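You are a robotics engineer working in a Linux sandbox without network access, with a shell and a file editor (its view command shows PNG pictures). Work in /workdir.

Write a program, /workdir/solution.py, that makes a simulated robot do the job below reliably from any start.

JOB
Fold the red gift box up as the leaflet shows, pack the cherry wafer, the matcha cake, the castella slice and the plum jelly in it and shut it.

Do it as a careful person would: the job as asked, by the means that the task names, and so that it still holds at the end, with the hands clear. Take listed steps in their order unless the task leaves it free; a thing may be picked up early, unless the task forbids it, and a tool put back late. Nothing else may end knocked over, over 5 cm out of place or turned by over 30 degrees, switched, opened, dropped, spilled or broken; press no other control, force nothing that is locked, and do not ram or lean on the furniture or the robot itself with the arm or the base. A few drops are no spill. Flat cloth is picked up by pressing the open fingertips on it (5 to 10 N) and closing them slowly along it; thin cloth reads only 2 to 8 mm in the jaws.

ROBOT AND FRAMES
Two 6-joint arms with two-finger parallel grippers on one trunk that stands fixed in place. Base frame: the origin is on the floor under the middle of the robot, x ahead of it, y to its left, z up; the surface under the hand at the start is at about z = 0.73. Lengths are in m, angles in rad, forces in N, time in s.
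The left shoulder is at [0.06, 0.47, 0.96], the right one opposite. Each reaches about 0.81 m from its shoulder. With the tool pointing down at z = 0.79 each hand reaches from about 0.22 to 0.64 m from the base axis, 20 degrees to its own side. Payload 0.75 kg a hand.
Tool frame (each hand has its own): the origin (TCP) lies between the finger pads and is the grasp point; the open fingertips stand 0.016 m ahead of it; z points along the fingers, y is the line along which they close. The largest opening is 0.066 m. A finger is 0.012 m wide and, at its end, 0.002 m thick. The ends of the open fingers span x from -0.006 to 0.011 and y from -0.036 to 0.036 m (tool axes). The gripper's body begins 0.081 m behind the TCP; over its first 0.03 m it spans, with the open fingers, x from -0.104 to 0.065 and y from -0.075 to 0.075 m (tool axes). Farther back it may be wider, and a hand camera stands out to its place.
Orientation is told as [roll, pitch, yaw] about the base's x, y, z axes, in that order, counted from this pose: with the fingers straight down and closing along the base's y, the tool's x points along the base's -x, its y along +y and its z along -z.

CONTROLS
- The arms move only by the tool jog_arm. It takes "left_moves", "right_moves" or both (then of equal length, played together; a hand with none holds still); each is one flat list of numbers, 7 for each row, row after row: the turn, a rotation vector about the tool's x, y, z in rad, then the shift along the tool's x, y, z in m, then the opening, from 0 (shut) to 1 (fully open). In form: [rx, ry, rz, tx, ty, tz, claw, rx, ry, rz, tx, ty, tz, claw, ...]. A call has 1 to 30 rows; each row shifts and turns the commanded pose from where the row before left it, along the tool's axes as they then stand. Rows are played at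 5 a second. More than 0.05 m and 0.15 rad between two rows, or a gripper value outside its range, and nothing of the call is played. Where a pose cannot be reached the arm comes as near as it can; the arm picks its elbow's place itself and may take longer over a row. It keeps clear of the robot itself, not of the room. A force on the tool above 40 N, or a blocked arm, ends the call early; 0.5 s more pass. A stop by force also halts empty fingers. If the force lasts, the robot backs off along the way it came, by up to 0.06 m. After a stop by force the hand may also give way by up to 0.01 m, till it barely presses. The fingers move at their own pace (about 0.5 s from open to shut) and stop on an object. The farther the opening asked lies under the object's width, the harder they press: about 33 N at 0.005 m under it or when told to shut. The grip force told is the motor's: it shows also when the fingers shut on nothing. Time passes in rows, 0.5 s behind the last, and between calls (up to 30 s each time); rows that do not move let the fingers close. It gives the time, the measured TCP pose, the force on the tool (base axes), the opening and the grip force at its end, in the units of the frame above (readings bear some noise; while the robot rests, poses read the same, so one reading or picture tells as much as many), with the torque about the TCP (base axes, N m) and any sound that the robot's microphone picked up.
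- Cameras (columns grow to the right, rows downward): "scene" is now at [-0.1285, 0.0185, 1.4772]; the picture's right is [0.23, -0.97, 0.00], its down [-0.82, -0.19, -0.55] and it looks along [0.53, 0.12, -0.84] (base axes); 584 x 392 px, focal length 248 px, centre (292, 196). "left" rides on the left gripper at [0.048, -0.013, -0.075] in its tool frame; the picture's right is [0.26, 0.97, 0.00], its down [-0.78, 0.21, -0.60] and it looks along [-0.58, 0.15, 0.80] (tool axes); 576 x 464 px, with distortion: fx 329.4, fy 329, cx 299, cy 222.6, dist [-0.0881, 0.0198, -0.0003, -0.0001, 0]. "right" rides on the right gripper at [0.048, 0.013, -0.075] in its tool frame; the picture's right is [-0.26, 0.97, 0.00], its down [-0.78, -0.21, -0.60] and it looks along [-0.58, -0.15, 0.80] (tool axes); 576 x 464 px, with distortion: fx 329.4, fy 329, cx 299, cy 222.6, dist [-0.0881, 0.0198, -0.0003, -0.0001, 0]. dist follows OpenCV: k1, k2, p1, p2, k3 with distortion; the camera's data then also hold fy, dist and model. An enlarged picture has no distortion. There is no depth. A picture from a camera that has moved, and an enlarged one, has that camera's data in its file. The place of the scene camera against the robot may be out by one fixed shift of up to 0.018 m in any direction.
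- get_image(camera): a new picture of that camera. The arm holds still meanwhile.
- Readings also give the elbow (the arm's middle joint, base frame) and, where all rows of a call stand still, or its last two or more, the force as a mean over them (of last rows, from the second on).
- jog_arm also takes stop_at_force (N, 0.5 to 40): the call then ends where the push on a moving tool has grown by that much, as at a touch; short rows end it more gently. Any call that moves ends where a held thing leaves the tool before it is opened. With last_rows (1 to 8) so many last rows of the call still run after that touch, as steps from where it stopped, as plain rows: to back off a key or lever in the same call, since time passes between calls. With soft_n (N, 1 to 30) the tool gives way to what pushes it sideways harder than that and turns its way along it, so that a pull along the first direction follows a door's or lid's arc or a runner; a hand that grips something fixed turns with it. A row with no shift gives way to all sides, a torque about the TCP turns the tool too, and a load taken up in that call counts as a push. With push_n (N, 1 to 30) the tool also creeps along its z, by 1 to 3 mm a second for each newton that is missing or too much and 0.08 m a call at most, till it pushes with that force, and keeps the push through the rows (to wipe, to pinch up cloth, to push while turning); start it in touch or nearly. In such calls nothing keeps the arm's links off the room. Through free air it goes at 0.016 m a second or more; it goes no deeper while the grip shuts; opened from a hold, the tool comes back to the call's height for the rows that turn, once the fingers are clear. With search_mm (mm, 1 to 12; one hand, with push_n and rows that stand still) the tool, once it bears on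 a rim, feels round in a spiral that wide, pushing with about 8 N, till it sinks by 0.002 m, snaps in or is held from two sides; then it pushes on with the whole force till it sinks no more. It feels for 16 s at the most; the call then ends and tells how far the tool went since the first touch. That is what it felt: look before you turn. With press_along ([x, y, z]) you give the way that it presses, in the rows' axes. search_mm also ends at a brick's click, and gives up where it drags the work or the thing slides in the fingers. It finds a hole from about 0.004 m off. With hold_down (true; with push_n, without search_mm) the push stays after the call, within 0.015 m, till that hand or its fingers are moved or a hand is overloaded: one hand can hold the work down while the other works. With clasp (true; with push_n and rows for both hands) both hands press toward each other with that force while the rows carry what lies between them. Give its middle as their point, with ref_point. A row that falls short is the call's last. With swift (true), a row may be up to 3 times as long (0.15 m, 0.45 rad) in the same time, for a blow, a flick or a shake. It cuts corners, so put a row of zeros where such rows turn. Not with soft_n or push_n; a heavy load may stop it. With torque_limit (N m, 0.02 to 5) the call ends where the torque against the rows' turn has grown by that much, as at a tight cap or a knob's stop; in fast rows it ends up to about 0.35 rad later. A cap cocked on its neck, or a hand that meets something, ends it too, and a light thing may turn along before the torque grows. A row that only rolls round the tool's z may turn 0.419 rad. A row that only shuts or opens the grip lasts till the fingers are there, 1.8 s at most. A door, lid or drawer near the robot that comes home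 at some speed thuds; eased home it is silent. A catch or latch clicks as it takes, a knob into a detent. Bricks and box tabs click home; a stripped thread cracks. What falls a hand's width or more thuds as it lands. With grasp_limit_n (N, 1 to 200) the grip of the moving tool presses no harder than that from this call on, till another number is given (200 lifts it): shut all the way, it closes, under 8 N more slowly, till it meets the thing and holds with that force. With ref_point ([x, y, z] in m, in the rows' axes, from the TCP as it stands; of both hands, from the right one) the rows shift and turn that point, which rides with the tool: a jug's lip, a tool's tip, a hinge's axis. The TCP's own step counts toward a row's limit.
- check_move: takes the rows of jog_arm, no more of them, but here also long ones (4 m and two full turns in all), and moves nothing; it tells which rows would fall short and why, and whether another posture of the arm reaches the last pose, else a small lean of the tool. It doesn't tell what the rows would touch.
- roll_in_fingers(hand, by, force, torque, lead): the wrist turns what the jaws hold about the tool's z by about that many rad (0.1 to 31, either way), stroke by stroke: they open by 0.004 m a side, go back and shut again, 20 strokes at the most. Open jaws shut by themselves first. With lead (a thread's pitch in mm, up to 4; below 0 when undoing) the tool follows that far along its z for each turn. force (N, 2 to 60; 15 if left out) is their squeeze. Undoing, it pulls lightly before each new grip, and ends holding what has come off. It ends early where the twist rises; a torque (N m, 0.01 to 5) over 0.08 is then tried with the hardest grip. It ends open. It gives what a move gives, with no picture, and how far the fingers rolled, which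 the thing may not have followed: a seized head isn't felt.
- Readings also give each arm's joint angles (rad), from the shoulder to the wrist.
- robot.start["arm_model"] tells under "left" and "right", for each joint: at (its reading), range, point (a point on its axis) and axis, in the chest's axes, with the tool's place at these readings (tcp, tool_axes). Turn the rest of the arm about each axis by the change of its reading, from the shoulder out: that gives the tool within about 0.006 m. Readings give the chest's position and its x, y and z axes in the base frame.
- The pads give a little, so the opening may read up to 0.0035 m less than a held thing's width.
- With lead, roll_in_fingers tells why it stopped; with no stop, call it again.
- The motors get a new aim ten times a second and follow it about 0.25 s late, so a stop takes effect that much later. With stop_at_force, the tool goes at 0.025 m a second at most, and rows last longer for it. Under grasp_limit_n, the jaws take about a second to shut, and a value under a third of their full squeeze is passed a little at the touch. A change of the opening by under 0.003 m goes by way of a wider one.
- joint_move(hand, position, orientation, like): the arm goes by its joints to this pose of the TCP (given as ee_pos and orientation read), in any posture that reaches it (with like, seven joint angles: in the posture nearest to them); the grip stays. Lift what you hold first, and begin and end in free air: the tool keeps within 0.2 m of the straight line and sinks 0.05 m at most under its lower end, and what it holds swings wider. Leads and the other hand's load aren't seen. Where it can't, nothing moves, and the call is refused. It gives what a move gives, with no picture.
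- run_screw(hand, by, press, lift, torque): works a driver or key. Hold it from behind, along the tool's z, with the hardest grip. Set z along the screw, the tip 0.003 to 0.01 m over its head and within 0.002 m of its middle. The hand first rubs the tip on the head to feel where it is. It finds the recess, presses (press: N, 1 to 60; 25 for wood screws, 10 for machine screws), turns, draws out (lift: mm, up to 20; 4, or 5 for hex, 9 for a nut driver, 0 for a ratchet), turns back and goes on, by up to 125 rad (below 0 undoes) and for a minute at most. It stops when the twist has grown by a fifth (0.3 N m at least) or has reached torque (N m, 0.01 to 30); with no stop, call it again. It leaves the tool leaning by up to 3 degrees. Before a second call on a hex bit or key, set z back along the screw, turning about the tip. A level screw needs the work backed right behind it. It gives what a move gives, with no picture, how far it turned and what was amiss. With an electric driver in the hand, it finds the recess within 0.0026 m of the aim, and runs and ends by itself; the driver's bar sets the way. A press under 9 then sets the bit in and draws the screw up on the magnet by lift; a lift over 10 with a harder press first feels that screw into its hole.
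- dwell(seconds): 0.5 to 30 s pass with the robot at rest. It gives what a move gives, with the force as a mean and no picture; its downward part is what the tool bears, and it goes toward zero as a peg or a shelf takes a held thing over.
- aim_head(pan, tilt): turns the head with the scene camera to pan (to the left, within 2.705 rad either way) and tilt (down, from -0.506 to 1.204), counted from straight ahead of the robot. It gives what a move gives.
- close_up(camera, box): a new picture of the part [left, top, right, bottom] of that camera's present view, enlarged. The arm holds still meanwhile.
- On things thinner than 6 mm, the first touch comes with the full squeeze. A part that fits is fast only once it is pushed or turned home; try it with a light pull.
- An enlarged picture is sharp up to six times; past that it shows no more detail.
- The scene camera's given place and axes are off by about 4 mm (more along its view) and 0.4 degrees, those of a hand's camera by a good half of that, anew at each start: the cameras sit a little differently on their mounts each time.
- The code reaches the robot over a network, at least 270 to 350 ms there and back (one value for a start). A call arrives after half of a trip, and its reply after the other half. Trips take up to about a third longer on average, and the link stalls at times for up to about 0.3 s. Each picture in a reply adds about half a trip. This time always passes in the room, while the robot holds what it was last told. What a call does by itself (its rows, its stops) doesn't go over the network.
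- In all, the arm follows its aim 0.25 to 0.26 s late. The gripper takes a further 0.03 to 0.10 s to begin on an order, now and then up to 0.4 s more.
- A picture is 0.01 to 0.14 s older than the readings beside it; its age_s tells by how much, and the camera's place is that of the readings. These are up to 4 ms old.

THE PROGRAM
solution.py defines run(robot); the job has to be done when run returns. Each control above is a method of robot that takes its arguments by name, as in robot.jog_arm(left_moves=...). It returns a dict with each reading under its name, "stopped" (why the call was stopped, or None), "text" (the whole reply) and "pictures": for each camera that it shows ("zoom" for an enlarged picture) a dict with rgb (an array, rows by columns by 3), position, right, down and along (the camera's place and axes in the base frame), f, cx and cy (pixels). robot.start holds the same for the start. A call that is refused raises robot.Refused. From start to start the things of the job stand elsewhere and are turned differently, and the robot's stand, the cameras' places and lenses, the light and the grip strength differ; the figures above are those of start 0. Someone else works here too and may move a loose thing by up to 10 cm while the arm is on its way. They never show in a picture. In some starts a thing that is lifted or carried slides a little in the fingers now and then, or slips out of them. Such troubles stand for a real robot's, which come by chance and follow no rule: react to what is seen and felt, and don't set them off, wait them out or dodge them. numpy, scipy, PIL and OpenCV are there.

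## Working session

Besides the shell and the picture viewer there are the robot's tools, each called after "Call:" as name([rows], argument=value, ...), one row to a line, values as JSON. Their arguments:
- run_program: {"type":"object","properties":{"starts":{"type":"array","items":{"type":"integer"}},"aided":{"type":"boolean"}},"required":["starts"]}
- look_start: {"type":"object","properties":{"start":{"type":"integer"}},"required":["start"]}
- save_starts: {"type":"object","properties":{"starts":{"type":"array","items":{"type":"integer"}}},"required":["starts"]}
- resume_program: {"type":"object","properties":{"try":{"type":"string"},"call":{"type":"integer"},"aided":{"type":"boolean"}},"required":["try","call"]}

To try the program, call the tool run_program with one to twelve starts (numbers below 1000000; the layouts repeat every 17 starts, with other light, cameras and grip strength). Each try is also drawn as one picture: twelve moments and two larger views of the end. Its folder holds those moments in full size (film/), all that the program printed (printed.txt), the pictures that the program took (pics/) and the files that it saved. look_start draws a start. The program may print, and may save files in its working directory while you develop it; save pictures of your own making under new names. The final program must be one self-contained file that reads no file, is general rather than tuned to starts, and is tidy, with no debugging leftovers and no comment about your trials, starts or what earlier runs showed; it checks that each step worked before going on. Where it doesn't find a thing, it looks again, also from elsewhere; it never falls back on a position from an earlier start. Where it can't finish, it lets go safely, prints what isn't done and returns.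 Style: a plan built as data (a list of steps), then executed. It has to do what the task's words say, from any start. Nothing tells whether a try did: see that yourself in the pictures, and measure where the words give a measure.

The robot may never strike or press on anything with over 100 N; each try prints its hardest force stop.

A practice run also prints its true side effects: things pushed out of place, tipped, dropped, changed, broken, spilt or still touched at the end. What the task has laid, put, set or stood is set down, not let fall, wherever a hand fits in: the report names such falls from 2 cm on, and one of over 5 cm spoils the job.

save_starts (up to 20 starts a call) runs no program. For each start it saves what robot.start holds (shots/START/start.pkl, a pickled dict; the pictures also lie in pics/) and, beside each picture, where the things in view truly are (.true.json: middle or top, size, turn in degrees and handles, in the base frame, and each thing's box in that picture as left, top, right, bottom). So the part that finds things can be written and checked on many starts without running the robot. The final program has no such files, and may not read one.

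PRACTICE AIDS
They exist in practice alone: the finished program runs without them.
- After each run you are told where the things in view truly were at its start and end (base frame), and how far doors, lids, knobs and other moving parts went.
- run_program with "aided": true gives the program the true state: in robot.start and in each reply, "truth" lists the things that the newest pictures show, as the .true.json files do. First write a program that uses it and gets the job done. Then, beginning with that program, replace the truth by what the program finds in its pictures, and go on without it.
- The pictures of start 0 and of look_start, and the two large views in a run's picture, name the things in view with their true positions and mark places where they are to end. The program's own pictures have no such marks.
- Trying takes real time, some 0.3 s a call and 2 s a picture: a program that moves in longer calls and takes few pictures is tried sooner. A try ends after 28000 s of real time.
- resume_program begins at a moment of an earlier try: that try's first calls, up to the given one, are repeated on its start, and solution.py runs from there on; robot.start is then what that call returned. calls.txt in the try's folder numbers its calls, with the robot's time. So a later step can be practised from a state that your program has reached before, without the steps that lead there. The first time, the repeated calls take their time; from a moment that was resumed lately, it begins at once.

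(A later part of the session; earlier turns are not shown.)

```bash
cd /workdir && cat src/c_vision.py src/d_calibrate.py src/e_robot.py
```

```text
from b_arm import *  # DEV
# ----------------------------------------------------------------- cameras

class View:
    """A picture with its camera."""

    def __init__(self, picture):
        self.rgb = np.asarray(picture["rgb"])
        self.place = np.array(picture["position"], float)
        self.rot = Rotation.from_matrix(np.stack([picture[k] for k in ("right", "down", "along")], 1)).as_matrix()
        self.focal = vec(picture["f"], picture.get("fy", picture["f"]))
        self.centre = vec(picture["cx"], picture["cy"])
        self.dist = np.array(picture.get("dist", np.zeros(5)), float)
        self.told = (self.place, self.rot)
        self.size = vec(self.rgb.shape[1], self.rgb.shape[0])
        self.hidden = np.zeros(self.rgb.shape[:2], bool)
        rgb = cv2.GaussianBlur(self.rgb.astype(np.float32), (0, 0), 0.7)
        self.red = rgb[..., 0] - rgb[..., 1:].max(2)
        self.smooth = rgb

    def project(self, points, pose=None):
        place, rot = pose or (self.place, self.rot)
        local = (np.asarray(points) - place) @ rot
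        flat = local[..., :2] / np.maximum(local[..., 2:], 1e-3)
        r2 = np.minimum((flat ** 2).sum(-1, keepdims=True), 3.0)
        return self.centre + self.focal * flat * (1 + self.dist[0] * r2 + self.dist[1] * r2 ** 2)

    def rays(self, pixels):
        bent = (np.asarray(pixels, float) - self.centre) / self.focal
        flat = bent
        for _ in range(8):
            r2 = (flat ** 2).sum(-1, keepdims=True)
            flat = bent / (1 + self.dist[0] * r2 + self.dist[1] * r2 ** 2)
        return np.concatenate([flat, np.ones_like(flat[..., :1])], -1) @ self.rot.T

    def on_level(self, pixels, z):
        rays = self.rays(pixels)
        return self.place + rays * (z - self.place[2]) / rays[..., 2:]

    def sample(self, image, pixels, outside=np.nan):
        return map_coordinates(image, [pixels[..., 1] - 0.5, pixels[..., 0] - 0.5], order=1, cval=outside)

    def shows(self, pixels):
        inside = ((pixels > 2) & (pixels < self.size - 2)).all(-1)
        at = np.clip(pixels, 0, self.size - 1).astype(int)
        return inside & ~self.hidden[at[..., 1], at[..., 0]]

    def card(self):
        """Mask of what has the card's red."""
        r, g, b = np.moveaxis(self.smooth, 2, 0)
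        return (self.red > 0.27 * r) & (r > 45) & (g - b < 0.3 * (r - b))


def nudged(pose, change):
    return pose[0] + change[:3], turn(change[3:]) @ pose[1]


def find_edges(view, pixels, normals, reach):
    """Along each outward normal, where red ends: the pixel, and whether there is such an edge."""
    steps = np.arange(-reach - 2, reach + 2.1, 0.5)
    profile = view.sample(view.red, pixels[:, None] + steps[:, None] * normals[:, None])
    drop, steps = np.nan_to_num(profile[:, :-4] - profile[:, 4:]), steps[2:-2]
    best, each = np.argmax(drop * (1 - 0.3 * np.abs(steps) / reach), 1), np.arange(len(pixels))
    near = np.clip(best[:, None] + np.arange(-3, 4), 0, len(steps) - 1)
    weight = np.maximum(drop[each[:, None], near], 0) ** 2 + 1e-9
    found = pixels + normals * ((weight * steps[near]).sum(1) / weight.sum(1))[:, None]
    return found, (drop[each, best] > 22) & view.shows(found)


# --------------------------------------------------------------- the blank

# Half of the flat blank's outline and one of its slots, in mm: u across, v from the floor's middle to the lid.
OUTLINE = np.array([
    (70.8, 323.3), (82.4, 283.7), (87.9, 283.8), (88, 276.7), (127.3, 261.1), (127.3, 180.3), (118.7, 163.3),
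    (108.6, 148.7), (99.6, 140.4), (93.4, 137.4), (87.9, 136.7), (87.9, 130.8), (91.7, 130.8), (91.7, 81),
    (95.1, 79), (95.1, 134.1), (127.9, 134.1), (138, 113.9), (138, 79), (139.9, 79), (139.9, -79), (138, -79),
    (138, -118.5), (128.1, -138.6), (95.2, -138.6), (95.2, -79), (92.5, -81), (93.4, -130), (89.3, -130),
    (86.3, -183.2), (68, -183.2), (66, -186.3), (34, -186.3), (32, -183.2)]) * MM
SLOT = np.array([(32.1, -72.9), (68.9, -72.9), (68.9, -77.5), (32.1, -77.5)]) * MM
BLANK = np.vstack([OUTLINE, OUTLINE[::-1] * (-1, 1)])


def along_edges(rings, pitch=5 * MM):
    """Points along closed polygons, with the outward normal at each."""
    points, normals = [], []
    for ring in rings:
        for a, b in zip(ring, np.roll(ring, -1, 0)):
            n = int(np.linalg.norm(b - a) / pitch + 0.1)
            d = unit(b - a)
            points += [a + (b - a) * (k + 0.5) / n for k in range(n)]
            normals += [(-d[1], d[0])] * n
    return np.array(points), np.array(normals)


RIM, RIM_OUT = along_edges([BLANK, SLOT[::-1], SLOT * (-1, 1)])


def laid(place, flat, z=TABLE + CARD):
    """Points of the flat blank lying at place = (x, y, yaw)."""
    c, s = np.cos(place[2]), np.sin(place[2])
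    return np.stack([place[0] + c * flat[..., 0] - s * flat[..., 1],
                     place[1] + s * flat[..., 0] + c * flat[..., 1], z + 0 * flat[..., 0]], -1)


def match_blank(view, pose, place, reach):
    """Match the blank's rim to edges in the picture: the rim points, their pixels, normals, and the count in view."""
    pixels = view.project(laid(place, RIM), pose)
    tangent = view.project(laid(place, RIM + RIM_OUT[:, ::-1] * (MM, -MM)), pose) - pixels
    outward = view.project(laid(place, RIM + RIM_OUT * MM), pose) - pixels
    normals = tangent[:, ::-1] * (-1, 1) / (np.linalg.norm(tangent, axis=1, keepdims=True) + 1e-9)
    normals *= np.sign((normals * outward).sum(1, keepdims=True))
    found, good = find_edges(view, pixels, normals, reach)
    rays = laid(place, RIM) - pose[0]
    ahead = rays @ pose[1][:, 2] > 0.6 * np.linalg.norm(rays, axis=1)
    good &= ahead
    return RIM[good], found[good], normals[good], (view.shows(pixels) & ahead).sum()


def fit_blank(view, model, x, spread, reaches):
    """Fit x, for which model(x) gives the camera's pose and the blank's place, to the blank's rim.

    Gives x, its information matrix, the number of rim points that agree, and their share of those in view."""
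    first = np.array(x, float)
    for reach in reaches:
        rim, found, normals, seen = match_blank(view, *model(x), reach)
        if len(rim) < 12:
            return first, np.zeros((len(first),) * 2), 0, 0.0

        def gaps(x):
            pose, place = model(x)
            return ((view.project(laid(place, rim), pose) - found) * normals).sum(1)

        for _ in range(3):
            weight = 1 / np.hypot(max(0.4, reach / 5), gaps(x))
            x, info = solve(lambda x: np.r_[weight * gaps(x), (x - first) / spread], x, 1e-5, 1)
    agree = (np.abs(gaps(x)) < 1.0).sum()
    return x, info, agree, agree / max(seen, 1)


def rough_blank(view):
    """Place of the flat blank, from the overlap of its shape with the red on the table."""
    cell = 4 * MM
    xs, ys = np.arange(0.05, 0.95, cell), np.arange(-0.65, 0.65, cell)
    grid = np.stack([*np.meshgrid(xs, ys), np.full((len(ys), len(xs)), TABLE + CARD)], -1)
    red = view.sample(view.card().astype(np.float32), view.project(grid), 0.0)
    half, best = 85, (0.0, None)
    red = cv2.copyMakeBorder(red, half, half, half, half, cv2.BORDER_CONSTANT)
    for yaw in np.radians(np.arange(0, 360, 3)):
        shape = np.zeros((2 * half + 1,) * 2, np.float32)
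        cv2.fillPoly(shape, [np.round(laid((0, 0, yaw), BLANK)[:, :2] / cell + half).astype(np.int32)], 1.0)
        shape = (2 * shape - cv2.dilate(shape, np.ones((9, 9)))) / shape.sum()
        _, score, _, at = cv2.minMaxLoc(cv2.matchTemplate(red, shape, cv2.TM_CCORR))
        if score > best[0]:
            best = (score, vec(xs[at[0]], ys[at[1]], yaw))
    return best[1] if best[0] > 0.6 else None
from c_vision import *  # DEV
# ------------------------------------------------------------- calibration

# Outline of an open finger's end as the hand's camera sees it (tool axes, mm, the +y finger).
FINGER_EDGES = np.array([[(12.4, 42.6, -4), (8.5, 35.2, 16)],
                         [(8.5, 33.0, 16), (-1.2, 33.0, 16)],
                         [(-1.2, 33.0, 16), (-10.9, 36.0, -4)]]) * MM
ERROR_SPREAD = np.r_[[0.012] * 3, [0.04] * 3, [0.008] * 3, [0.002] * 3, [0.003] * 3]
# Views of the blank for calibration: lean away from the shoulder, lean sideways, roll (degrees), aim in x and y.
LOOKS = [(0, 0, 0, 0.0, 0.06), (0, -15, 65, -0.02, 0.10), (15, 30, 60, 0.02, 0.03), (20, 35, -30, 0.04, 0.06),
         (-10, 10, -80, -0.02, 0.12), (5, -30, -100, -0.04, 0.10), (15, -35, -20, -0.04, 0.02)]


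def finger_mask(view, arm):
    """Where the open fingers hide a hand camera's picture."""
    hull = np.array([(10, 32, 18), (-4, 32, 18), (-26, 38, -60), (10, 37, 18), (30, 60, -48), (-26, 60, -60)]) * MM
    tcp, rot = arm.chain(arm.q)[:2]
    mask = np.zeros(view.rgb.shape[:2], np.uint8)
    for s in (1, -1):
        pixels = view.project(tcp + hull * (1, s, 1) @ rot.T, view.told)
        cv2.fillConvexPoly(mask, cv2.convexHull(np.clip(pixels, -3000, 3000).astype(np.int32)), 1)
    return cv2.dilate(mask, np.ones((17, 17))) > 0


def hand_camera(arm, q, told, error=None):
    """True pose of a hand's camera, from the pose told with its picture."""
    error = arm.error if error is None else error
    tcp, rot = arm.chain(q)[:2]
    true_tcp, true_rot = arm.true_tool(q, error)
    return (true_tcp + true_rot @ (rot.T @ (told[0] - tcp) + error[9:12]),
            true_rot @ turn(error[12:15]) @ rot.T @ told[1])


def finger_residual(arm, shots):
    """A function of the arm's errors: how far the fingers' ends lie from where the pictures show them."""
    q, view = shots[0]["q"], shots[0]["view"]
    bright = np.percentile([s["view"].smooth.max(2) for s in shots], 75, axis=0)
    along = np.linspace(0.2, 0.8, 5)[:, None]
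    ends = np.array([edge * (1, s, 1) for s in (1, -1) for edge in FINGER_EDGES])
    points = np.concatenate([a + along * (b - a) for a, b in ends])
    heading = np.repeat([unit(b - a) for a, b in ends], len(along), 0)

    def pixels(error, points=points):
        tcp, rot = arm.true_tool(q, error)
        return view.project(tcp + points @ rot.T, hand_camera(arm, q, view.told, error))

    first = pixels(np.zeros(15))
    normals = (pixels(np.zeros(15), points + MM * heading) - first)[:, ::-1] * (-1, 1)
    normals /= np.linalg.norm(normals, axis=1, keepdims=True)
    normals *= np.repeat((1, -1), len(points) // 2)[:, None]
    steps = np.arange(-20, 20.1, 0.5)
    profile = view.sample(bright, first[:, None] + steps[:, None] * normals[:, None], 0.0)
    rise = profile[:, 4:] - profile[:, :-4]
    good = rise.max(1) > 25
    found = first + normals * steps[2:-2][rise.argmax(1)][:, None]
    return lambda error: ((pixels(error) - found) * normals).sum(1) * good / 3.0


def pose_residual(shot, pose, place):
    """How badly a camera's pose and the blank's place agree with what a picture showed, in spreads."""
    spin = turn(UP * (shot["place"][2] - place[2]))
    position = spin @ (pose[0] - vec(place[0], place[1], 0)) + vec(*shot["place"][:2], 0)
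    return shot["weight"] @ np.r_[position - shot["pose"][0], turn_of(spin @ pose[1] @ shot["pose"][1].T)]


def measure_pose(view, pose, place, search):
    """Pose of a camera against the blank, with its weight; None if the picture doesn't tell."""
    tries = [np.zeros(6)]
    if search:
        tries += [np.r_[0, 0, 0, pose[1] @ vec(a, b, 0)] for a, b in 0.07 * vec((1, 0), (-1, 0), (0, 1), (0, -1))]
    best = None
    for x in tries:
        fit = fit_blank(view, lambda x: (nudged(pose, x), place), x, np.repeat((0.03, 0.12), 3),
                        (40, 28, 18, 10, 5, 3, 3) if search else (14, 8, 4, 3))
        if best is None or fit[2] > best[2]:
            best = fit
        if best[3] > 0.85:
            break
    x, info, agree, share = best
    if agree < 50 or share < 0.6:
        return None
    doubt = 2.0 * np.linalg.inv(info) + np.diag(np.repeat((0.4 * MM, 0.001), 3) ** 2)
    return dict(view=view, pose=nudged(pose, x), place=place, share=share,
                weight=np.linalg.cholesky(np.linalg.inv(doubt)).T)


def leaning(arm, p, out, sideways=0.0, roll=0.0):
    """Tool axes at p: leaning away from the shoulder and towards the robot's front, then rolled (degrees)."""
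    away = unit((p - arm.shoulder) * (1, 1, 0))
    across = np.cross(UP, away)
    z = unit(away * np.tan(np.radians(out)) + arm.side * across * np.tan(np.radians(sideways)) - UP)
    return axes(z, across) @ turn(UP * np.radians(-arm.side * roll))
from d_calibrate import *  # DEV
# ------------------------------------------------------ looking and moving

HEAD = dict(pan=0.0, tilt=0.93)


class Bench:
    """The robot at its table: calibrated hands and cameras."""

    def __init__(self, robot):
        self.robot = robot
        self.hands = Hands(robot)
        self.scene_error = np.zeros(6)
        self.scene = None
        for name in HANDS:
            self.hands[name].read_camera(*View(robot.start["pictures"][name]).told)

    def picture(self, camera):
        reply = self.robot.get_image(camera=camera)
        view = View(reply["pictures"][camera])
        if camera == "scene":
            view.place, view.rot = nudged(view.told, self.scene_error)
            self.scene = view
        else:
            arm = self.hands[camera]
            arm.read_camera(*view.told)
            view.place, view.rot = hand_camera(arm, arm.q, view.told)
            view.hidden = finger_mask(view, arm)
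        return view

    def close_up(self, points, margin=8):
        """An enlarged scene picture that shows these points."""
        pixels = self.scene.project(points)
        low, high = pixels.min(0) - margin, pixels.max(0) + margin
        size = self.scene.size * np.clip(((high - low) / self.scene.size).max(), 1 / 6, 1)
        corner = np.clip((low + high - size) / 2, 0, self.scene.size - size)
        reply = self.robot.close_up(camera="scene", box=[int(a) for a in (*corner, *(corner + size))])
        view = View(reply["pictures"]["zoom"])
        view.place, view.rot = nudged(view.told, self.scene_error)
        return view

    def rest_way(self, name):
        arm = self.hands[name]
        p = vec(0.30, 0.43 * arm.side, 0.96)
        return Way(p, DOWNWARD, JAW, speed=0.24)

    def park(self, names=HANDS):
        paths = {}
        for name in names:
            way = self.hands[name].way
            lifted = way.but(p=vec(*way.p[:2], max(way.p[2], 0.88)), force=np.zeros(3), speed=0.2)
            paths[name] = [lifted, self.rest_way(name)]
        self.hands.move(paths)

    def find_blank(self):
        """Place of the flat blank, and the enlarged picture that showed it."""
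        place = rough_blank(self.picture("scene"))
        if place is None:
            return None, None
        view = self.close_up(laid(place, BLANK))
        place, _, agree, _ = fit_blank(view, lambda x: ((view.place, view.rot), x), place, vec(0.05, 0.05, 0.2),
                                       (20, 12, 8, 5))
        return place, view

    def look_round(self, name, place):
        """Pictures of the blank from one hand in many postures; its errors are fitted as they come."""
        arm, shots = self.hands[name], []
        middle = laid(place, vec(0, 0.06))
        for out, sideways, roll, dx, dy in LOOKS:
            aim = middle + vec(dx, arm.side * dy, 0)
            rot = leaning(arm, aim, out, sideways, roll)
            p = aim - rot @ vec(-0.055, 0, 0.12)
            way = Way(vec(p[0], p[1], max(p[2], 0.84)), rot, JAW, speed=0.2)
            while np.linalg.norm(way.p - 0.21 * rot[:, 2] - arm.shoulder) > 0.56:
                way = way.but(0.02 * unit((arm.shoulder - way.p) * (1, 1, 0)))
            self.hands.move({name: [way, way]})
            view = self.picture(name)
            shot = measure_pose(view, (view.place, view.rot), place, True)
            print(name, 'look', np.round(arm.q, 2), shot and round(shot['share'], 2))  # DEV
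            if shot:
                shots.append(dict(shot, q=arm.q))
                arm.error = solve(lambda e: self.arm_residual(arm, shots, e, place), arm.error, 1e-5, 2)[0]
        return shots

    @staticmethod
    def arm_residual(arm, shots, error, place):
        return np.concatenate([pose_residual(s, hand_camera(arm, s["q"], s["view"].told, error), place)
                               for s in shots] + [error / ERROR_SPREAD])

    def calibrate(self):
        """Fit the errors of both arms and all cameras, using the flat blank as the target; gives its place."""
        for name in HANDS:
            self.hands.swing(name, self.rest_way(name))
        self.robot.aim_head(**HEAD)
        place, view = self.find_blank()
        scene = measure_pose(view, (view.place, view.rot), place, False)
        shots = {}
        for name in HANDS:
            shots[name] = self.look_round(name, place)
            self.park([name])
        arms = [self.hands[name] for name in HANDS]
        fingers = [finger_residual(arm, shots[arm.name]) for arm in arms]

        def residual(x):
            parts = [pose_residual(scene, nudged(view.told, x[3:9]), x[:3]), x[3:9] / np.repeat((0.012, 0.006), 3)]
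            for arm, finger, error in zip(arms, fingers, x[9:].reshape(2, 15)):
                gaps = finger(error)
                parts += [self.arm_residual(arm, shots[arm.name], error, x[:3]), gaps / (1 + gaps ** 2) ** 0.25]
            return np.concatenate(parts)

        x = solve(residual, np.r_[place, self.scene_error, arms[0].error, arms[1].error], 1e-5, 5)[0]
        print('calib', np.round(x[:3], 4), 'scene', np.round(x[3:9] * 1e3, 1), 'chi', np.sum(residual(x) ** 2), len(residual(x)), 'share', scene['share'])  # DEV
        print(np.round(x[9:].reshape(2, 15) * 1e3, 1), [np.round(f(e) * 2, 1) for f, e in zip(fingers, x[9:].reshape(2, 15))])  # DEV
        self.scene_error = x[3:9]
        for arm, error in zip(arms, x[9:].reshape(2, 15)):
            arm.error = error
            arm.way = Way(*arm.tip(), arm.way.gap)
        return x[:3]
```

```bash
cd /workdir && cat src/f_box.py src/g_ways.py src/h_work.py exp.py /tmp/seq1.py
```

```text
from e_robot import *  # DEV
# ----------------------------------------------------------------- the box

def both(half):
    """A symmetric outline from its half with positive u."""
    return half + [(-u, v) for u, v in half[::-1]]


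# Each panel of the flat blank: its parent, a point of its crease, the way out from there, and its outline (mm).
PANELS = {
    "floor": (None, (0, 0), (0, 0), both([(91.6, -81.7), (91.6, 81.6)])),
    "front wall": ("floor", (0, -81.7), (0, -1), both([(92.5, -81.7), (93.4, -130)])),
    "wall top": ("front wall", (0, -130), (0, -1), both([(89.3, -130), (88.9, -136.5)])),
    "inner wall": ("wall top", (0, -136.5), (0, -1), both([(88.9, -136.5), (86.3, -183.2)])),
    "back wall": ("floor", (0, 81.6), (0, 1), both([(91.7, 81.6), (91.7, 129.4)])),
    "lid": ("back wall", (0, 129.4), (0, 1), both([(87.9, 129.4), (87.9, 282.6)])),
    "flap": ("lid", (0, 282.6), (0, 1), both([(82.4, 282.6), (70.8, 323.3)])),
}
for _side, _s in (("near", -1), ("far", 1)):
    for _name, _parent, _point, _out, _outline in (
            ("side", "floor", (91.6, 0), (1, 0), [(91.6, -79), (139.9, -79), (139.9, 79), (91.6, 79)]),
            ("front ear", _side + " side", (91.6, -78.2), (0, -1),
             [(95.2, -78.2), (95.2, -138.6), (128.1, -138.6), (138, -118.5), (138, -78.2)]),
            ("back ear", _side + " side", (91.6, 78.2), (0, 1),
             [(95.1, 78.2), (95.1, 134.1), (127.9, 134.1), (138, 113.9), (138, 78.2)]),
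            ("wing", "lid", (87, 220), (1, 0),
             [(87, 276.7), (127.3, 261.1), (127.3, 180.3), (118.7, 163.3), (108.6, 148.7), (99.6, 140.4),
              (87, 136.7)])):
        PANELS[_side + " " + _name] = (_parent, (_s * _point[0], _point[1]), (_s * _out[0], _out[1]),
                                       [(_s * u, v) for u, v in _outline])


class Box:
    """The box as it lies: the floor's place and the angle of each crease (degrees).

    The lid lies to the robot's left (side 1) or right (side -1). Places are told as if it lay to the left, and u runs
    away from the robot, so that both cases read the same."""

    def __init__(self, side, place, angles=None):
        self.side, self.place = side, np.array(place, float)
        self.angles = dict.fromkeys(PANELS, 0.0) if angles is None else dict(angles)
        self.front_hand, self.lid_hand = HANDS[::-side]
        self.basis = turn(UP * place[2]) * vec(1, side, 1)[:, None]
        self.origin = vec(place[0], side * place[1], TABLE)

    def at(self, place):
        return Box(self.side, place, self.angles)

    def bent(self, changes):
        return Box(self.side, self.place, {**self.angles, **changes})

    def point(self, u, v, z=0.0):
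        return self.origin + self.basis @ vec(u, v, z) * MM

    def frame(self, name):
        """Rotation and shift that take a panel's flat points (m, from the card's middle plane) to the base frame."""
        parent, point, out, _ = PANELS[name]
        if parent is None:
            return self.basis, self.origin + UP * CARD / 2
        rot, shift = self.frame(parent)
        pivot, step = vec(*point, 0) * MM, turn(vec(out[1], -out[0], 0) * np.radians(self.angles[name]))
        return rot @ step, shift + rot @ (pivot - step @ pivot)

    def outline(self, name, face=0.0):
        rot, shift = self.frame(name)
        flat = np.array(PANELS[name][3]) * MM
        return np.c_[flat, np.full(len(flat), face * CARD / 2)] @ rot.T + shift
from f_box import *  # DEV
# ------------------------------------------------- the ways of the fingers

WIDTH = {"side": 48.3, "wing": 40.3, "flap": 40.7, "wall": 46.7}     # mm, from a panel's crease to its free edge
DEPTH = 18                                                          # mm of a panel that the jaws take
SCOOP = 48                                                          # degrees at which the jaws take a lying panel


class Crease:
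    """A crease that lies on the table, as one hand works on it.

    Places are in mm: inward from the crease, along it from the spot worked at, and up from the table."""

    def __init__(self, box, name, hand, spot=0.0, along=1, lean=20):
        _, point, out, _ = PANELS[name]
        run = np.abs(vec(out[1], out[0], 0))
        self.name, self.hand, self.lean = name, hand, lean
        self.origin = box.point(*(vec(*point, 0) + spot * run))
        self.basis = box.basis @ np.stack([-vec(*out, 0), along * run, UP], 1)
        self.width = WIDTH[name.split()[-1]]
        self.stem = 54.8 if name == "front wall" else 0.0        # the panels between the crease and the last one

    def axes(self, x, z):
        x, z = self.basis @ x, self.basis @ z
        return np.stack([x, np.cross(z, x), z], 1)

    def upright(self, angle):
        """Tool axes in the plane of the panel when it stands at this angle."""
        out, along = vec(-cosd(angle), 0, sind(angle)), vec(0, 1, 0)
        return self.axes(-along * cosd(self.lean) - out * sind(self.lean),
                         along * sind(self.lean) - out * cosd(self.lean))

    def askew(self, yaw, dip, lean):
        """Tool axes with the fingertips' line yawed from the crease and dipped, and the fingers leaning inward."""
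        x = vec(sind(yaw) * cosd(dip), -cosd(yaw) * cosd(dip), -sind(dip))
        return self.axes(x, unit((sind(lean), (cosd(lean) * x[2] - sind(lean) * x[0]) / x[1], -cosd(lean))))

    def way(self, inward, up, rot, gap=0.0, finger=0, along=0.0, push=0.0, down=0.0, speed=0.06, x=TIP[0]):
        """A waypoint for the end of the outer finger (-1), the inner one (1) or their middle (0); gap in mm."""
        sense = finger * np.sign(rot[:, 1] @ self.basis[:, 0])
        return Way(self.origin + self.basis @ vec(inward, along, up) * MM, rot, gap * MM,
                   self.basis @ vec(push, 0, -down), speed, vec(x, sense * gap * MM / 2, TIP[2]))

    def pry(self):
        """The outer finger's corner presses on the edge of a panel that lies flat, lifts it and turns in under it."""
        edge, first = -self.stem - self.width, self.askew(-14, -2, 10)

        def way(out, up, rot, push=0.0, speed=0.03):
            return self.way(edge - out, up, rot, 66, -1, push=push, speed=speed, x=-1.2 * MM)

        return [way(7, 40, first, speed=0.2), way(7, 8, first, speed=0.1), way(7, 0.5, first), way(0, 0.5, first),
                way(0, 0, first, 2.5), way(0, 12, first, 2.5, 0.02), way(0, 13, self.askew(-14, 3, 25), 2.5),
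                way(0, 14, self.askew(-14, 18, 34), 2.5),
                way(0, 14, self.askew(15, 18, 38), 2.5), way(0, 14, self.upright(SCOOP), 2.5)]

    def slip_under(self):
        """The open jaws come down before the edge of a panel that is held off the table, and pass round it."""
        edge, rot = -self.stem - self.width, self.upright(SCOOP)
        return [self.way(edge - 22, 70, rot, 66, -1, speed=0.2), self.way(edge - 22, 6, rot, 66, -1, speed=0.1),
                self.way(edge + 10, 6, rot, 66, -1)]

    def scoop(self):
        """With the outer finger under its edge, the jaws shut on a panel and so bend it up."""
        edge, rot = -self.stem - self.width, self.upright(SCOOP)
        return [self.way(edge + 10, 6, rot, 66, -1, speed=0.03), self.way(edge + 10, 6, rot, 16, -1),
                self.holding(25, 0).but(rot=rot, speed=0.02), self.holding(SCOOP, 20).but(speed=0.03)]

    def holding(self, angle, stem=None, gap=0.0):
        """The jaws on the last panel, which stands at this angle; the panels before it at the angle `stem`."""
        stem, r = angle if stem is None else stem, self.width - DEPTH
        return self.way(-self.stem * cosd(stem) - r * cosd(angle), 1.5 + self.stem * sind(stem) + r * sind(angle),
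                        self.upright(angle), gap, speed=0.08)

    def bend(self, start, end):
        return [self.holding(a) for a in np.linspace(start, end, int(abs(end - start) / 12) + 2)]

    def flatten(self, angle):
        """The inner finger stands on the card while the outer one presses a standing panel down to this angle."""
        foot = vec(42, 3)

        def way(a, r, down):
            reach = vec(-r * cosd(a) - 1.5 * sind(a), 1.5 + r * sind(a) - 1.5 * cosd(a)) - foot
            return self.way(*foot, self.upright(90 + np.degrees(np.arctan2(reach[1], -reach[0]))),
                            np.linalg.norm(reach), 1, down=down, speed=0.03)

        first = way(52, 27, 0)
        return [first.but(6 * MM * UP), first, way(52, 27, 7)] + [way(a, 23, 7) for a in np.linspace(80, angle, 7)]

    def tuck(self):
        """The inner finger sweeps an ear round the side's end, and the jaws squeeze it against the side."""
        rot = self.upright(90)
        sweep = [self.way(-14, 70, rot, 0, 1, -38, speed=0.2), self.way(-14, 26, rot, 0, 1, -38, speed=0.1)]
        sweep += [self.way(36 * sind(a), 26, rot, gap, 1, -36 * cosd(a))
                  for a, gap in ((0, 0), (25, 10), (50, 40), (70, 54), (90, 54), (110, 54), (130, 48))]
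        return sweep + [self.way(24, 26, rot, 34, 1, 32), self.way(-2, 26, rot, 19, -1, 33)]

    def roll(self):
        """The inner finger rolls the inner wall over and down while the outer one backs the front wall."""
        def way(angle, r, lean, gap):
            return self.way(1 + r * sind(angle), 53 + r * cosd(angle), self.upright(90 - lean), gap, 1, speed=0.04)

        rot = self.upright(45)
        return [self.way(-85, 100, rot, speed=0.2), self.way(-75, 62, rot, speed=0.1), self.way(-45, 70, rot),
                self.way(-20, 82, rot), way(10, 35, 45, 0), way(35, 35, 40, 20), way(60, 36, 30, 44),
                way(80, 36, 22, 48), way(100, 36, 16, 45), way(120, 35, 10, 38), way(140, 34, 3, 30),
                way(155, 33, 0, 22), self.way(3.2, 22, self.upright(90), speed=0.03)]


def pressing(arm, p, gap=0.03):
    """Fingertips on p, leaning no more than the reach asks."""
    for out in range(8, 48, 2):
        way = Way(p, leaning(arm, p, out), gap, speed=0.03)
        if arm.posture(way)[1] < REACH - 0.025:
            break
    return way


# The gripper as balls: middles in tool axes and radii (mm).
BALLS = np.array([(-2, 0, -10, 14), (-5, 0, -35, 24), (-5, 0, -65, 30), (0, -55, -96, 23), (0, 0, -96, 30),
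                  (0, 55, -96, 23), (55, 0, -72, 24), (-76, 0, -115, 33), (0, 0, -140, 40), (0, 0, -200, 35)]) * MM
SLAB = (0.178, 0.845)       # the robot's own top plate ends at this x and lies under this z


def balls(way):
    """Middles of the balls that make up the gripper at a waypoint."""
    return way.p + (BALLS[:, :3] - way.at) @ way.rot.T


def strain(arm, path):
    """How near a path comes to what the arm cannot do (m); over 0 is too much."""
    middles = np.array([balls(way) for way in path])
    slab = BALLS[:, 3] - np.maximum(middles[..., 0] - SLAB[0], middles[..., 2] - SLAB[1])
    return max(arm.rehearse(path)[0], slab.max())
from g_ways import *  # DEV
# ----------------------------------------------------------------- folding

CLEAR = 0.87                # fingertips this high pass over the box and the trays


class Folder(Bench):
    """The moves that fold the box."""

    def approach(self, name, path):
        """Swing a hand to above the start of a path."""
        self.leave(name)
        first = path[0]
        self.hands.swing(name, first.but(p=vec(*first.p[:2], max(first.p[2], CLEAR - 0.03)), force=np.zeros(3)))

    def leave(self, name, gap=None):
        """Take a hand up and out of the work."""
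        way = self.hands[name].way
        if way.p[2] < CLEAR - 0.035:
            free = way.but(force=np.zeros(3), gap=way.gap if gap is None else gap, speed=0.1)
            back = free.but(0.03 * unit(UP - way.rot[:, 2]))
            self.hands.move({name: [free, back, back.but(p=vec(*back.p[:2], CLEAR), speed=0.2)]})

    def rest(self, name):
        self.leave(name)
        self.hands.swing(name, self.rest_way(name))

    def press(self, name, u, v, force=15):
        """Hold the card down with a hand's fingertips."""
        way = pressing(self.hands[name], self.box.point(u, v, 5))
        self.approach(name, [way])
        self.hands.move({name: [way.but(0.01 * UP, speed=0.2), way, way.but(force=-force * UP)]})

    def holds(self, name, thickness=CARD):
        """Whether the jaws lie flat on card of this thickness; if they sit askew they take a new grip."""
        arm = self.hands[name]
        for _ in range(2):
            if arm.width < thickness + 0.7 * MM:
                break
            shut = arm.way.but(p=arm.way.p + arm.way.rot @ (TIP - arm.way.at), at=TIP)
            self.hands.move({name: [shut.but(gap=thickness + 0.014)] * 3 + [shut] * 2})
        return thickness - 2 * MM < arm.width < thickness + 0.7 * MM

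    def take(self, crease, angle, thickness=CARD):
        """Pinch a standing panel from above."""
        grip = crease(self.box).holding(angle)
        name = crease(self.box).hand
        wide = grip.but(gap=0.045)
        self.approach(name, [wide.but(-0.04 * grip.rot[:, 2]), grip])
        self.hands.move({name: [wide.but(-0.04 * grip.rot[:, 2], speed=0.2), wide, grip, grip]})
        return self.holds(name, thickness)

    def carry(self, crease, angle, place):
        """Slide the box by the panel that a hand holds."""
        start = self.box.place
        path = [crease(self.box.at(start + s * (place - start))).holding(angle) for s in np.linspace(0.2, 1, 5)]
        self.hands.move({crease(self.box).hand: path + path[-1:]})
        self.box = self.box.at(place)

    def let_go(self, name):
        way = self.hands[name].way
        self.hands.move({name: [way.but(gap=0.035)] * 2})
        self.leave(name)
import sys,pickle;sys.path.insert(0,'/workdir/src')
from e_robot import *
np.set_printoptions(linewidth=200,suppress=True,precision=4)
def truth(T):
    if not T: return ''
    o=[]
    for t in T:
        n=t['name']
        if n=='red gift box': o.insert(0,'box %s %g tilt %g'%(t['centre'],t['yaw'],t['tilt']))
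        elif 'now' in t and abs(t['now'])>0.5: o.append('%s %g'%(n[13:].replace('left ','L').replace('right ','R'),t['now']))
    return '; '.join(o)
def save(b,extra,name='state'):
    pickle.dump(({h:vars(b.hands[h]) for h in HANDS},b.scene_error,extra),open(name+'.pkl','wb'))
def restore(robot,path):
    b=Bench.__new__(Bench);b.robot=robot;b.hands=Hands(robot);b.scene=None
    A,b.scene_error,extra=pickle.load(open(path,'rb'))
    for h in HANDS:
        vars(b.hands[h]).update(A[h]);w=b.hands[h].way
        if not hasattr(w,'at'): w.at=TIP
    return b,extra
class Frame:
    def __init__(s,place): s.o=vec(place[0],place[1],TABLE);s.R=turn(UP*place[2])
    def p(s,*a): return s.o+s.R@vec(*a)*MM
    def d(s,*a): return s.R@vec(*a)
    def inv(s,p): return s.R.T@(p-s.o)/MM
def rep(b,F,tag,pic=True,hands=HANDS):
    s=''
    for h in hands:
        a=b.hands[h];s+=' %s %s err %s f %s w %.1f|'%(h[0],np.round(F.inv(a.tip(a.way.at)[0]),1),np.round(F.inv(a.tip(a.way.at)[0])-F.inv(a.way.p),1),np.round(F.R.T@a.felt),a.width*1e3)
    T=b.hands.reply.get('truth')
    if pic:
        if b.scene is None: b.picture('scene')
        pix=b.scene.project(F.p(0,0,30) if pic in (True,1) else F.p(*pic));w=b.scene.size/4.5
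        T=b.robot.close_up(camera='scene',box=[int(a) for a in(*(pix-w/2),*(pix+w/2))]).get('truth')
    print(tag,b.hands.reply['t'],s,truth(T),b.hands.heard);b.hands.heard=''
def ang(b,name):
    for t in b.hands.reply.get('truth') or []:
        if t['name']=='red gift box '+name: return t.get('now')
def boxpos(b):
    for t in b.hands.reply.get('truth') or []:
        if t['name']=='red gift box': return t['centre'],t['yaw']
def retruth(b,F,off):
    """frame from truth; off = calibrated minus true"""
    for t in b.hands.reply.get('truth') or []:
        if t['name']=='red gift box':
            G=Frame(vec(t['centre'][0],t['centre'][1],np.radians(t['yaw']))+off);F.o,F.R=G.o,G.R

from h_work import *
PIV={'left side':(-91.6,0),'right side':(91.6,0),'front wall':(0,-81.7),'back wall':(0,81.6),'lid':(0,129.4),'lid flap':(0,282.6)}
def myname(n,side):
    n=n[13:].replace('lid wing','wing').replace('lid flap','flap')
    a,b=('near','far')[::side]
    return n.replace('left',a).replace('right',b)
def truebox(T,old,off=None):
    """Box from truth; off=(shift xy, dyaw, about xy)"""
    t=[t for t in T if t['name']=='red gift box']
    if not t: return None
    t=t[0];yaw=np.radians(t['yaw']);side=1 if np.cos(yaw)>0 else -1
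    ang=dict(old.angles) if old else dict.fromkeys(PANELS,0.0)
    for k in T:
        if 'now' in k and k['name'].startswith('red gift box'): ang[myname(k['name'],side)]=k['now']
    x0=vec(t['centre'][0],side*t['centre'][1],side*wrap(yaw,np.pi))
    def res(x):
        B=Box(side,x,ang);r=[(x[:2]-x0[:2])*1e3,[np.degrees(x[2]-x0[2])]]
        for k in T:
            if k['name'][13:] in PIV and 'pivot' in k:
                n=myname(k['name'],side);rot,sh=B.frame(n)
                r.append((rot@vec(*PANELS[n][1],0)*MM+sh-k['pivot'])[:2]*1e3)
        return np.concatenate(r)
    x=solve(res,x0,1e-5,2)[0]
    if off is not None:
        p=vec(x[0],side*x[1],0);c=vec(*off[3:5],0);p=turn(UP*off[2])@(p-c)+c+vec(*off[:2],0)
        x=vec(p[0],side*p[1],x[2]+side*off[2])
    return Box(side,x,ang)
class Dev(Folder):
    def locate(s,tag=''):
        if s.scene is None: s.picture('scene')
        pts=np.vstack([s.box.outline(n) for n in PANELS])
        pix=s.scene.project(pts);low,high=pix.min(0)-8,pix.max(0)+8
        size=s.scene.size*np.clip(((high-low)/s.scene.size).max(),1/6,1);c=np.clip((low+high-size)/2,0,s.scene.size-size)
        T=s.robot.close_up(camera='scene',box=[int(a) for a in(*c,*(c+size))])['truth']
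        was=s.box.place;s.box=truebox(T,s.box,s.off) or s.box
        print('LOC',tag,np.round((s.box.place-was)*(1e3,1e3,57.3),1),np.round(s.box.place*(1,1,57.3),3),truth(T))
    def st(s,tag,*hands):
        o=''
        for h in hands:
            a=s.hands[h];o+=' %s lag %s w%.1f'%(h[0],np.round(s.box.basis.T@(a.tip(a.way.at)[0]-a.way.p)*1e3,1),a.width*1e3)
        r=s.hands.reply
        print(tag,r['t'],o,truth(r.get('truth')),s.hands.heard,r['stopped'] or '',[k for k in r if 'reach' in k] or '');s.hands.heard=''
    def mark(s,name):
        print('MARK',name,s.hands.reply['t'])
        pickle.dump(({h:vars(s.hands[h]) for h in HANDS},s.scene_error,s.box,s.off),open(name+'.pkl','wb'))
def resume(robot,path):
    s=Dev.__new__(Dev);s.robot=robot;s.hands=Hands(robot);s.scene=None
    d=pickle.load(open('/workdir/runs/'+path,'rb'));s.scene_error=d[1]
    for h in HANDS:
        vars(s.hands[h]).update(d[0][h]);w=s.hands[h].way
        if not hasattr(w,'at'): w.at=TIP
    if len(d)==4: s.box,s.off=d[2:]
    else:
        s.box=Box(1,d[2]);s.off=np.r_[d[2]-vec(0.454,-0.016,np.radians(5.2)),0.454,-0.016]
    return s
import sys;sys.path.insert(0,'/workdir')
from exp import *
def run(robot):
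    s=resume(robot,'009_start6/state.pkl');H=s.hands;F,L='right','left'
    s.locate()
    c=Crease(s.box,'near side',F,30,1)
    s.press(L,116,60)
    s.approach(F,c.pry()+c.scoop()+c.bend(48,130))
    H.move({F:c.pry()+c.scoop()});s.st('scoop',F)
    print(s.holds(F));s.rest(L)
    H.move({F:c.bend(48,90)})
    near=lambda b:Crease(b,'near side',F,30,1)
    s.carry(near,90,vec(0.43,-0.04,0));c=near(s.box)
    H.move({F:c.bend(90,131)});H.take(robot.dwell(seconds=5));s.st('130',F)
    H.move({F:c.bend(131,78)});s.let_go(F);s.rest(F);s.locate();s.mark('near')
    near=lambda b:Crease(b,'near side',L,55,-1,30)
    print(s.take(near,s.box.angles['near side']));s.st('take',L)
    s.carry(near,76,vec(0.37,-0.05,np.radians(-22)));s.locate()
    c=Crease(s.box,'far side',F,-55,1,40)
    s.approach(F,c.slip_under()+c.scoop()+c.bend(48,130))
    H.move({L:near(s.box).bend(76,58)});s.st('lever',L);s.locate()
    H.move({F:c.slip_under()});s.st('under',F)
    H.move({L:near(s.box).bend(58,70)});s.st('lower',L)
    H.move({F:c.scoop()});s.st('scoop',F);print(s.holds(F))
    s.let_go(L);s.rest(L)
    H.move({F:c.bend(48,131)});H.take(robot.dwell(seconds=5));s.st('130',F)
    H.move({F:c.bend(131,90)})
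    far=lambda b:Crease(b,'far side',F,-55,1,40)
    s.carry(far,90,vec(0.385,-0.05,np.radians(5)))
    H.move({F:far(s.box).bend(90,78)})
    s.let_go(F);s.rest(F);s.locate();s.mark('far')
```

```bash
cd /workdir && ls pics | head -100; ls start0/pics; ls runs; cat dev.py; cat shots/6/pics/*scene*.true.json | head -c 6000
```

```text
all0.png
all1.png
leaf.png
rect.png
s.png
000_left.json
000_left.png
000_right.json
000_right.png
000_scene.json
000_scene.png
002_start6
003_start6
004_start10
004_start6
005_start10
005_start6
005_start7
006_start6
007_start6
008_start6
009_start6
010_start6
011_start6
012_start6
013_start6
014_start6
015_start6
016_start6
017_start6
018_start6
019_start6
020_start6
021_start6
022_start6
023_start6
024_start6
025_start6
026_start6
027_start6
028_start6
029_start6
030_start6
import json,numpy as np,cv2
from PIL import Image
def load(path):
    c=json.load(open(path.replace('.png','.json')))
    c={k:(np.array(v) if isinstance(v,list) else v) for k,v in c.items()}
    c['rgb']=np.array(Image.open(path).convert('RGB'))
    return c
def proj(c,X):
    d=np.asarray(X)-c['position']
    z=d@c['along'];x=d@c['right']/z;y=d@c['down']/z
    if 'dist' in c:
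        k1,k2,p1,p2,k3=c['dist'];r2=x*x+y*y;s=1+k1*r2+k2*r2*r2+k3*r2**3
        x,y=x*s+2*p1*x*y+p2*(r2+2*x*x),y*s+p1*(r2+2*y*y)+2*p2*x*y
    return np.stack([c['cx']+c['f']*x,c['cy']+c.get('fy',c['f'])*y],-1)
def rect(c,o,yaw,ur,vr,z,s=3):
    v=np.arange(vr[1],vr[0],-1/s)/1000;u=np.arange(ur[1],ur[0],-1/s)/1000
    V,U=np.meshgrid(v,u)
    X=np.stack([o[0]+U*np.cos(yaw)-V*np.sin(yaw),o[1]+U*np.sin(yaw)+V*np.cos(yaw),0*U+z],-1)
    p=(proj(c,X)-0.5).astype(np.float32)
    return cv2.remap(c['rgb'],p[...,0],p[...,1],cv2.INTER_CUBIC)
def sheet(paths,out,cols=3,scale=1.0):
    ims=[Image.open(p).convert('RGB') if isinstance(p,str) else Image.fromarray(p) for p in paths]
    ims=[i.resize((int(i.width*scale),int(i.height*scale)),Image.LANCZOS) for i in ims]
    w=max(i.width for i in ims);h=max(i.height for i in ims)
    cols=min(cols,len(ims))
    W=Image.new('RGB',(w*cols,h*((len(ims)+cols-1)//cols)))
    for j,i in enumerate(ims): W.paste(i,((j%cols)*w,(j//cols)*h))
    W.save(out)
if __name__=='__main__':
    import sys
    sheet(sys.argv[3:],'/workdir/pics/s.png',int(sys.argv[1]),float(sys.argv[2]))
{"time_s": 0.0, "things": [{"name": "red gift box", "centre": [0.454, -0.016, 0.731], "size": [0.183, 0.163, 0.003], "yaw": 5.0, "tilt": 0, "foot_top_z": [0.73, 0.733], "box": [256, 160, 315, 212]}, {"name": "cherry wafer", "centre": [0.376, 0.439, 0.743], "size": [0.052, 0.052, 0.019], "yaw": -66.0, "tilt": 0, "foot_top_z": [0.734, 0.753], "box": [120, 200, 143, 222]}, {"name": "red gift box inside", "top": [0.454, -0.014, 0.733], "size": [0.156, 0.126], "yaw": 5.0}, {"name": "matcha cake", "centre": [0.369, -0.412, 0.743], "size": [0.04, 0.06, 0.019], "yaw": 13.0, "tilt": 0, "foot_top_z": [0.734, 0.753], "box": [403, 188, 428, 205]}, {"name": "castella slice", "centre": [0.469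, 0.476, 0.743], "size": [0.038, 0.062, 0.019], "yaw": -71.0, "tilt": 0, "foot_top_z": [0.734, 0.753], "box": [119, 176, 135, 197]}, {"name": "plum jelly", "centre": [0.341, -0.316, 0.743], "size": [0.046, 0.046, 0.019], "yaw": 22.0, "tilt": 0, "foot_top_z": [0.734, 0.753], "box": [375, 197, 398, 216]}, {"name": "red gift box left front ear", "centre": [0.349, -0.134, 0.731], "handles": [[0.361, -0.155, 0.731]], "moves": "turns", "axis": [-1.0, -0.09, 0.0], "pivot": [0.346, -0.105, 0.731], "now": -0.0, "shut_open": [90.0, 0.0], "box": [314, 202, 336, 217]}, {"name": "red gift box left side", "centre": [0.339, -0.027, 0.731], "moves": "turns", "axis": [-0.09, 1.0, 0.0], "pivot": [0.363, -0.024, 0.731], "now": 0.0, "shut_open": [90.0, 0.0], "box": [262, 204, 317, 225]}, {"name": "red gift box left lid wing", "centre": [0.329, 0.183, 0.731], "handles": [[0.315, 0.192, 0.731]], "moves": "turns", "axis": [-0.09, 1.0, 0.0], "pivot": [0.348, 0.182, 0.731], "now": 0.0, "shut_open": [90.0, 0.0], "box": [195, 212, 243, 230]}, {"name": "red gift box front wall", "centre": [0.464, -0.121, 0.731], "moves": "turns", "axis": [-1.0, -0.09, 0.0], "pivot": [0.462, -0.097, 0.731], "now": -0.0, "shut_open": [90.0, 0.0], "box": [304, 158, 331, 204]}, {"name": "red gift box lid", "centre": [0.434, 0.19, 0.731], "moves": "turns", "axis": [1.0, 0.09, 0.0], "pivot": [0.442, 0.113, 0.731], "now": 0.0, "shut_open": [90.0, 0.0], "box": [193, 169, 245, 220]}, {"name": "red gift box wall top", "centre": [0.466, -0.148, 0.731], "moves": "turns", "axis": [-1.0, -0.09, 0.0], "pivot": [0.466, -0.145, 0.731], "now": -0.0, "shut_open": [90.0, 0.0], "box": [318, 159, 332, 201]}, {"name": "red gift box inner wall", "centre": [0.469, -0.175, 0.731], "handles": [[0.47, -0.191, 0.731]], "moves": "turns", "axis":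 [-1.0, -0.09, 0.0], "pivot": [0.467, -0.151, 0.731], "now": 0.0, "shut_open": [90.0, 0.0], "box": [320, 158, 346, 201]}, {"name": "red gift box lid flap", "centre": [0.425, 0.285, 0.731], "handles": [[0.424, 0.297, 0.731]], "moves": "turns", "axis": [1.0, 0.09, 0.0], "pivot": [0.427, 0.266, 0.731], "now": 0.0, "shut_open": [90.0, 0.0], "box": [179, 176, 195, 218]}, {"name": "red gift box left back ear", "centre": [0.329, 0.078, 0.731], "handles": [[0.337, 0.099, 0.731]], "moves": "turns", "axis": [1.0, 0.09, 0.0], "pivot": [0.331, 0.051, 0.731], "now": 0.0, "shut_open": [90.0, 0.0], "box": [244, 212, 264, 226]}, {"name": "red gift box back wall", "centre": [0.444, 0.09, 0.731], "moves": "turns", "axis": [1.0, 0.09, 0.0], "pivot": [0.446, 0.066, 0.731], "now": -0.0, "shut_open": [90.0, 0.0], "box": [241, 166, 261, 214]}]}
```

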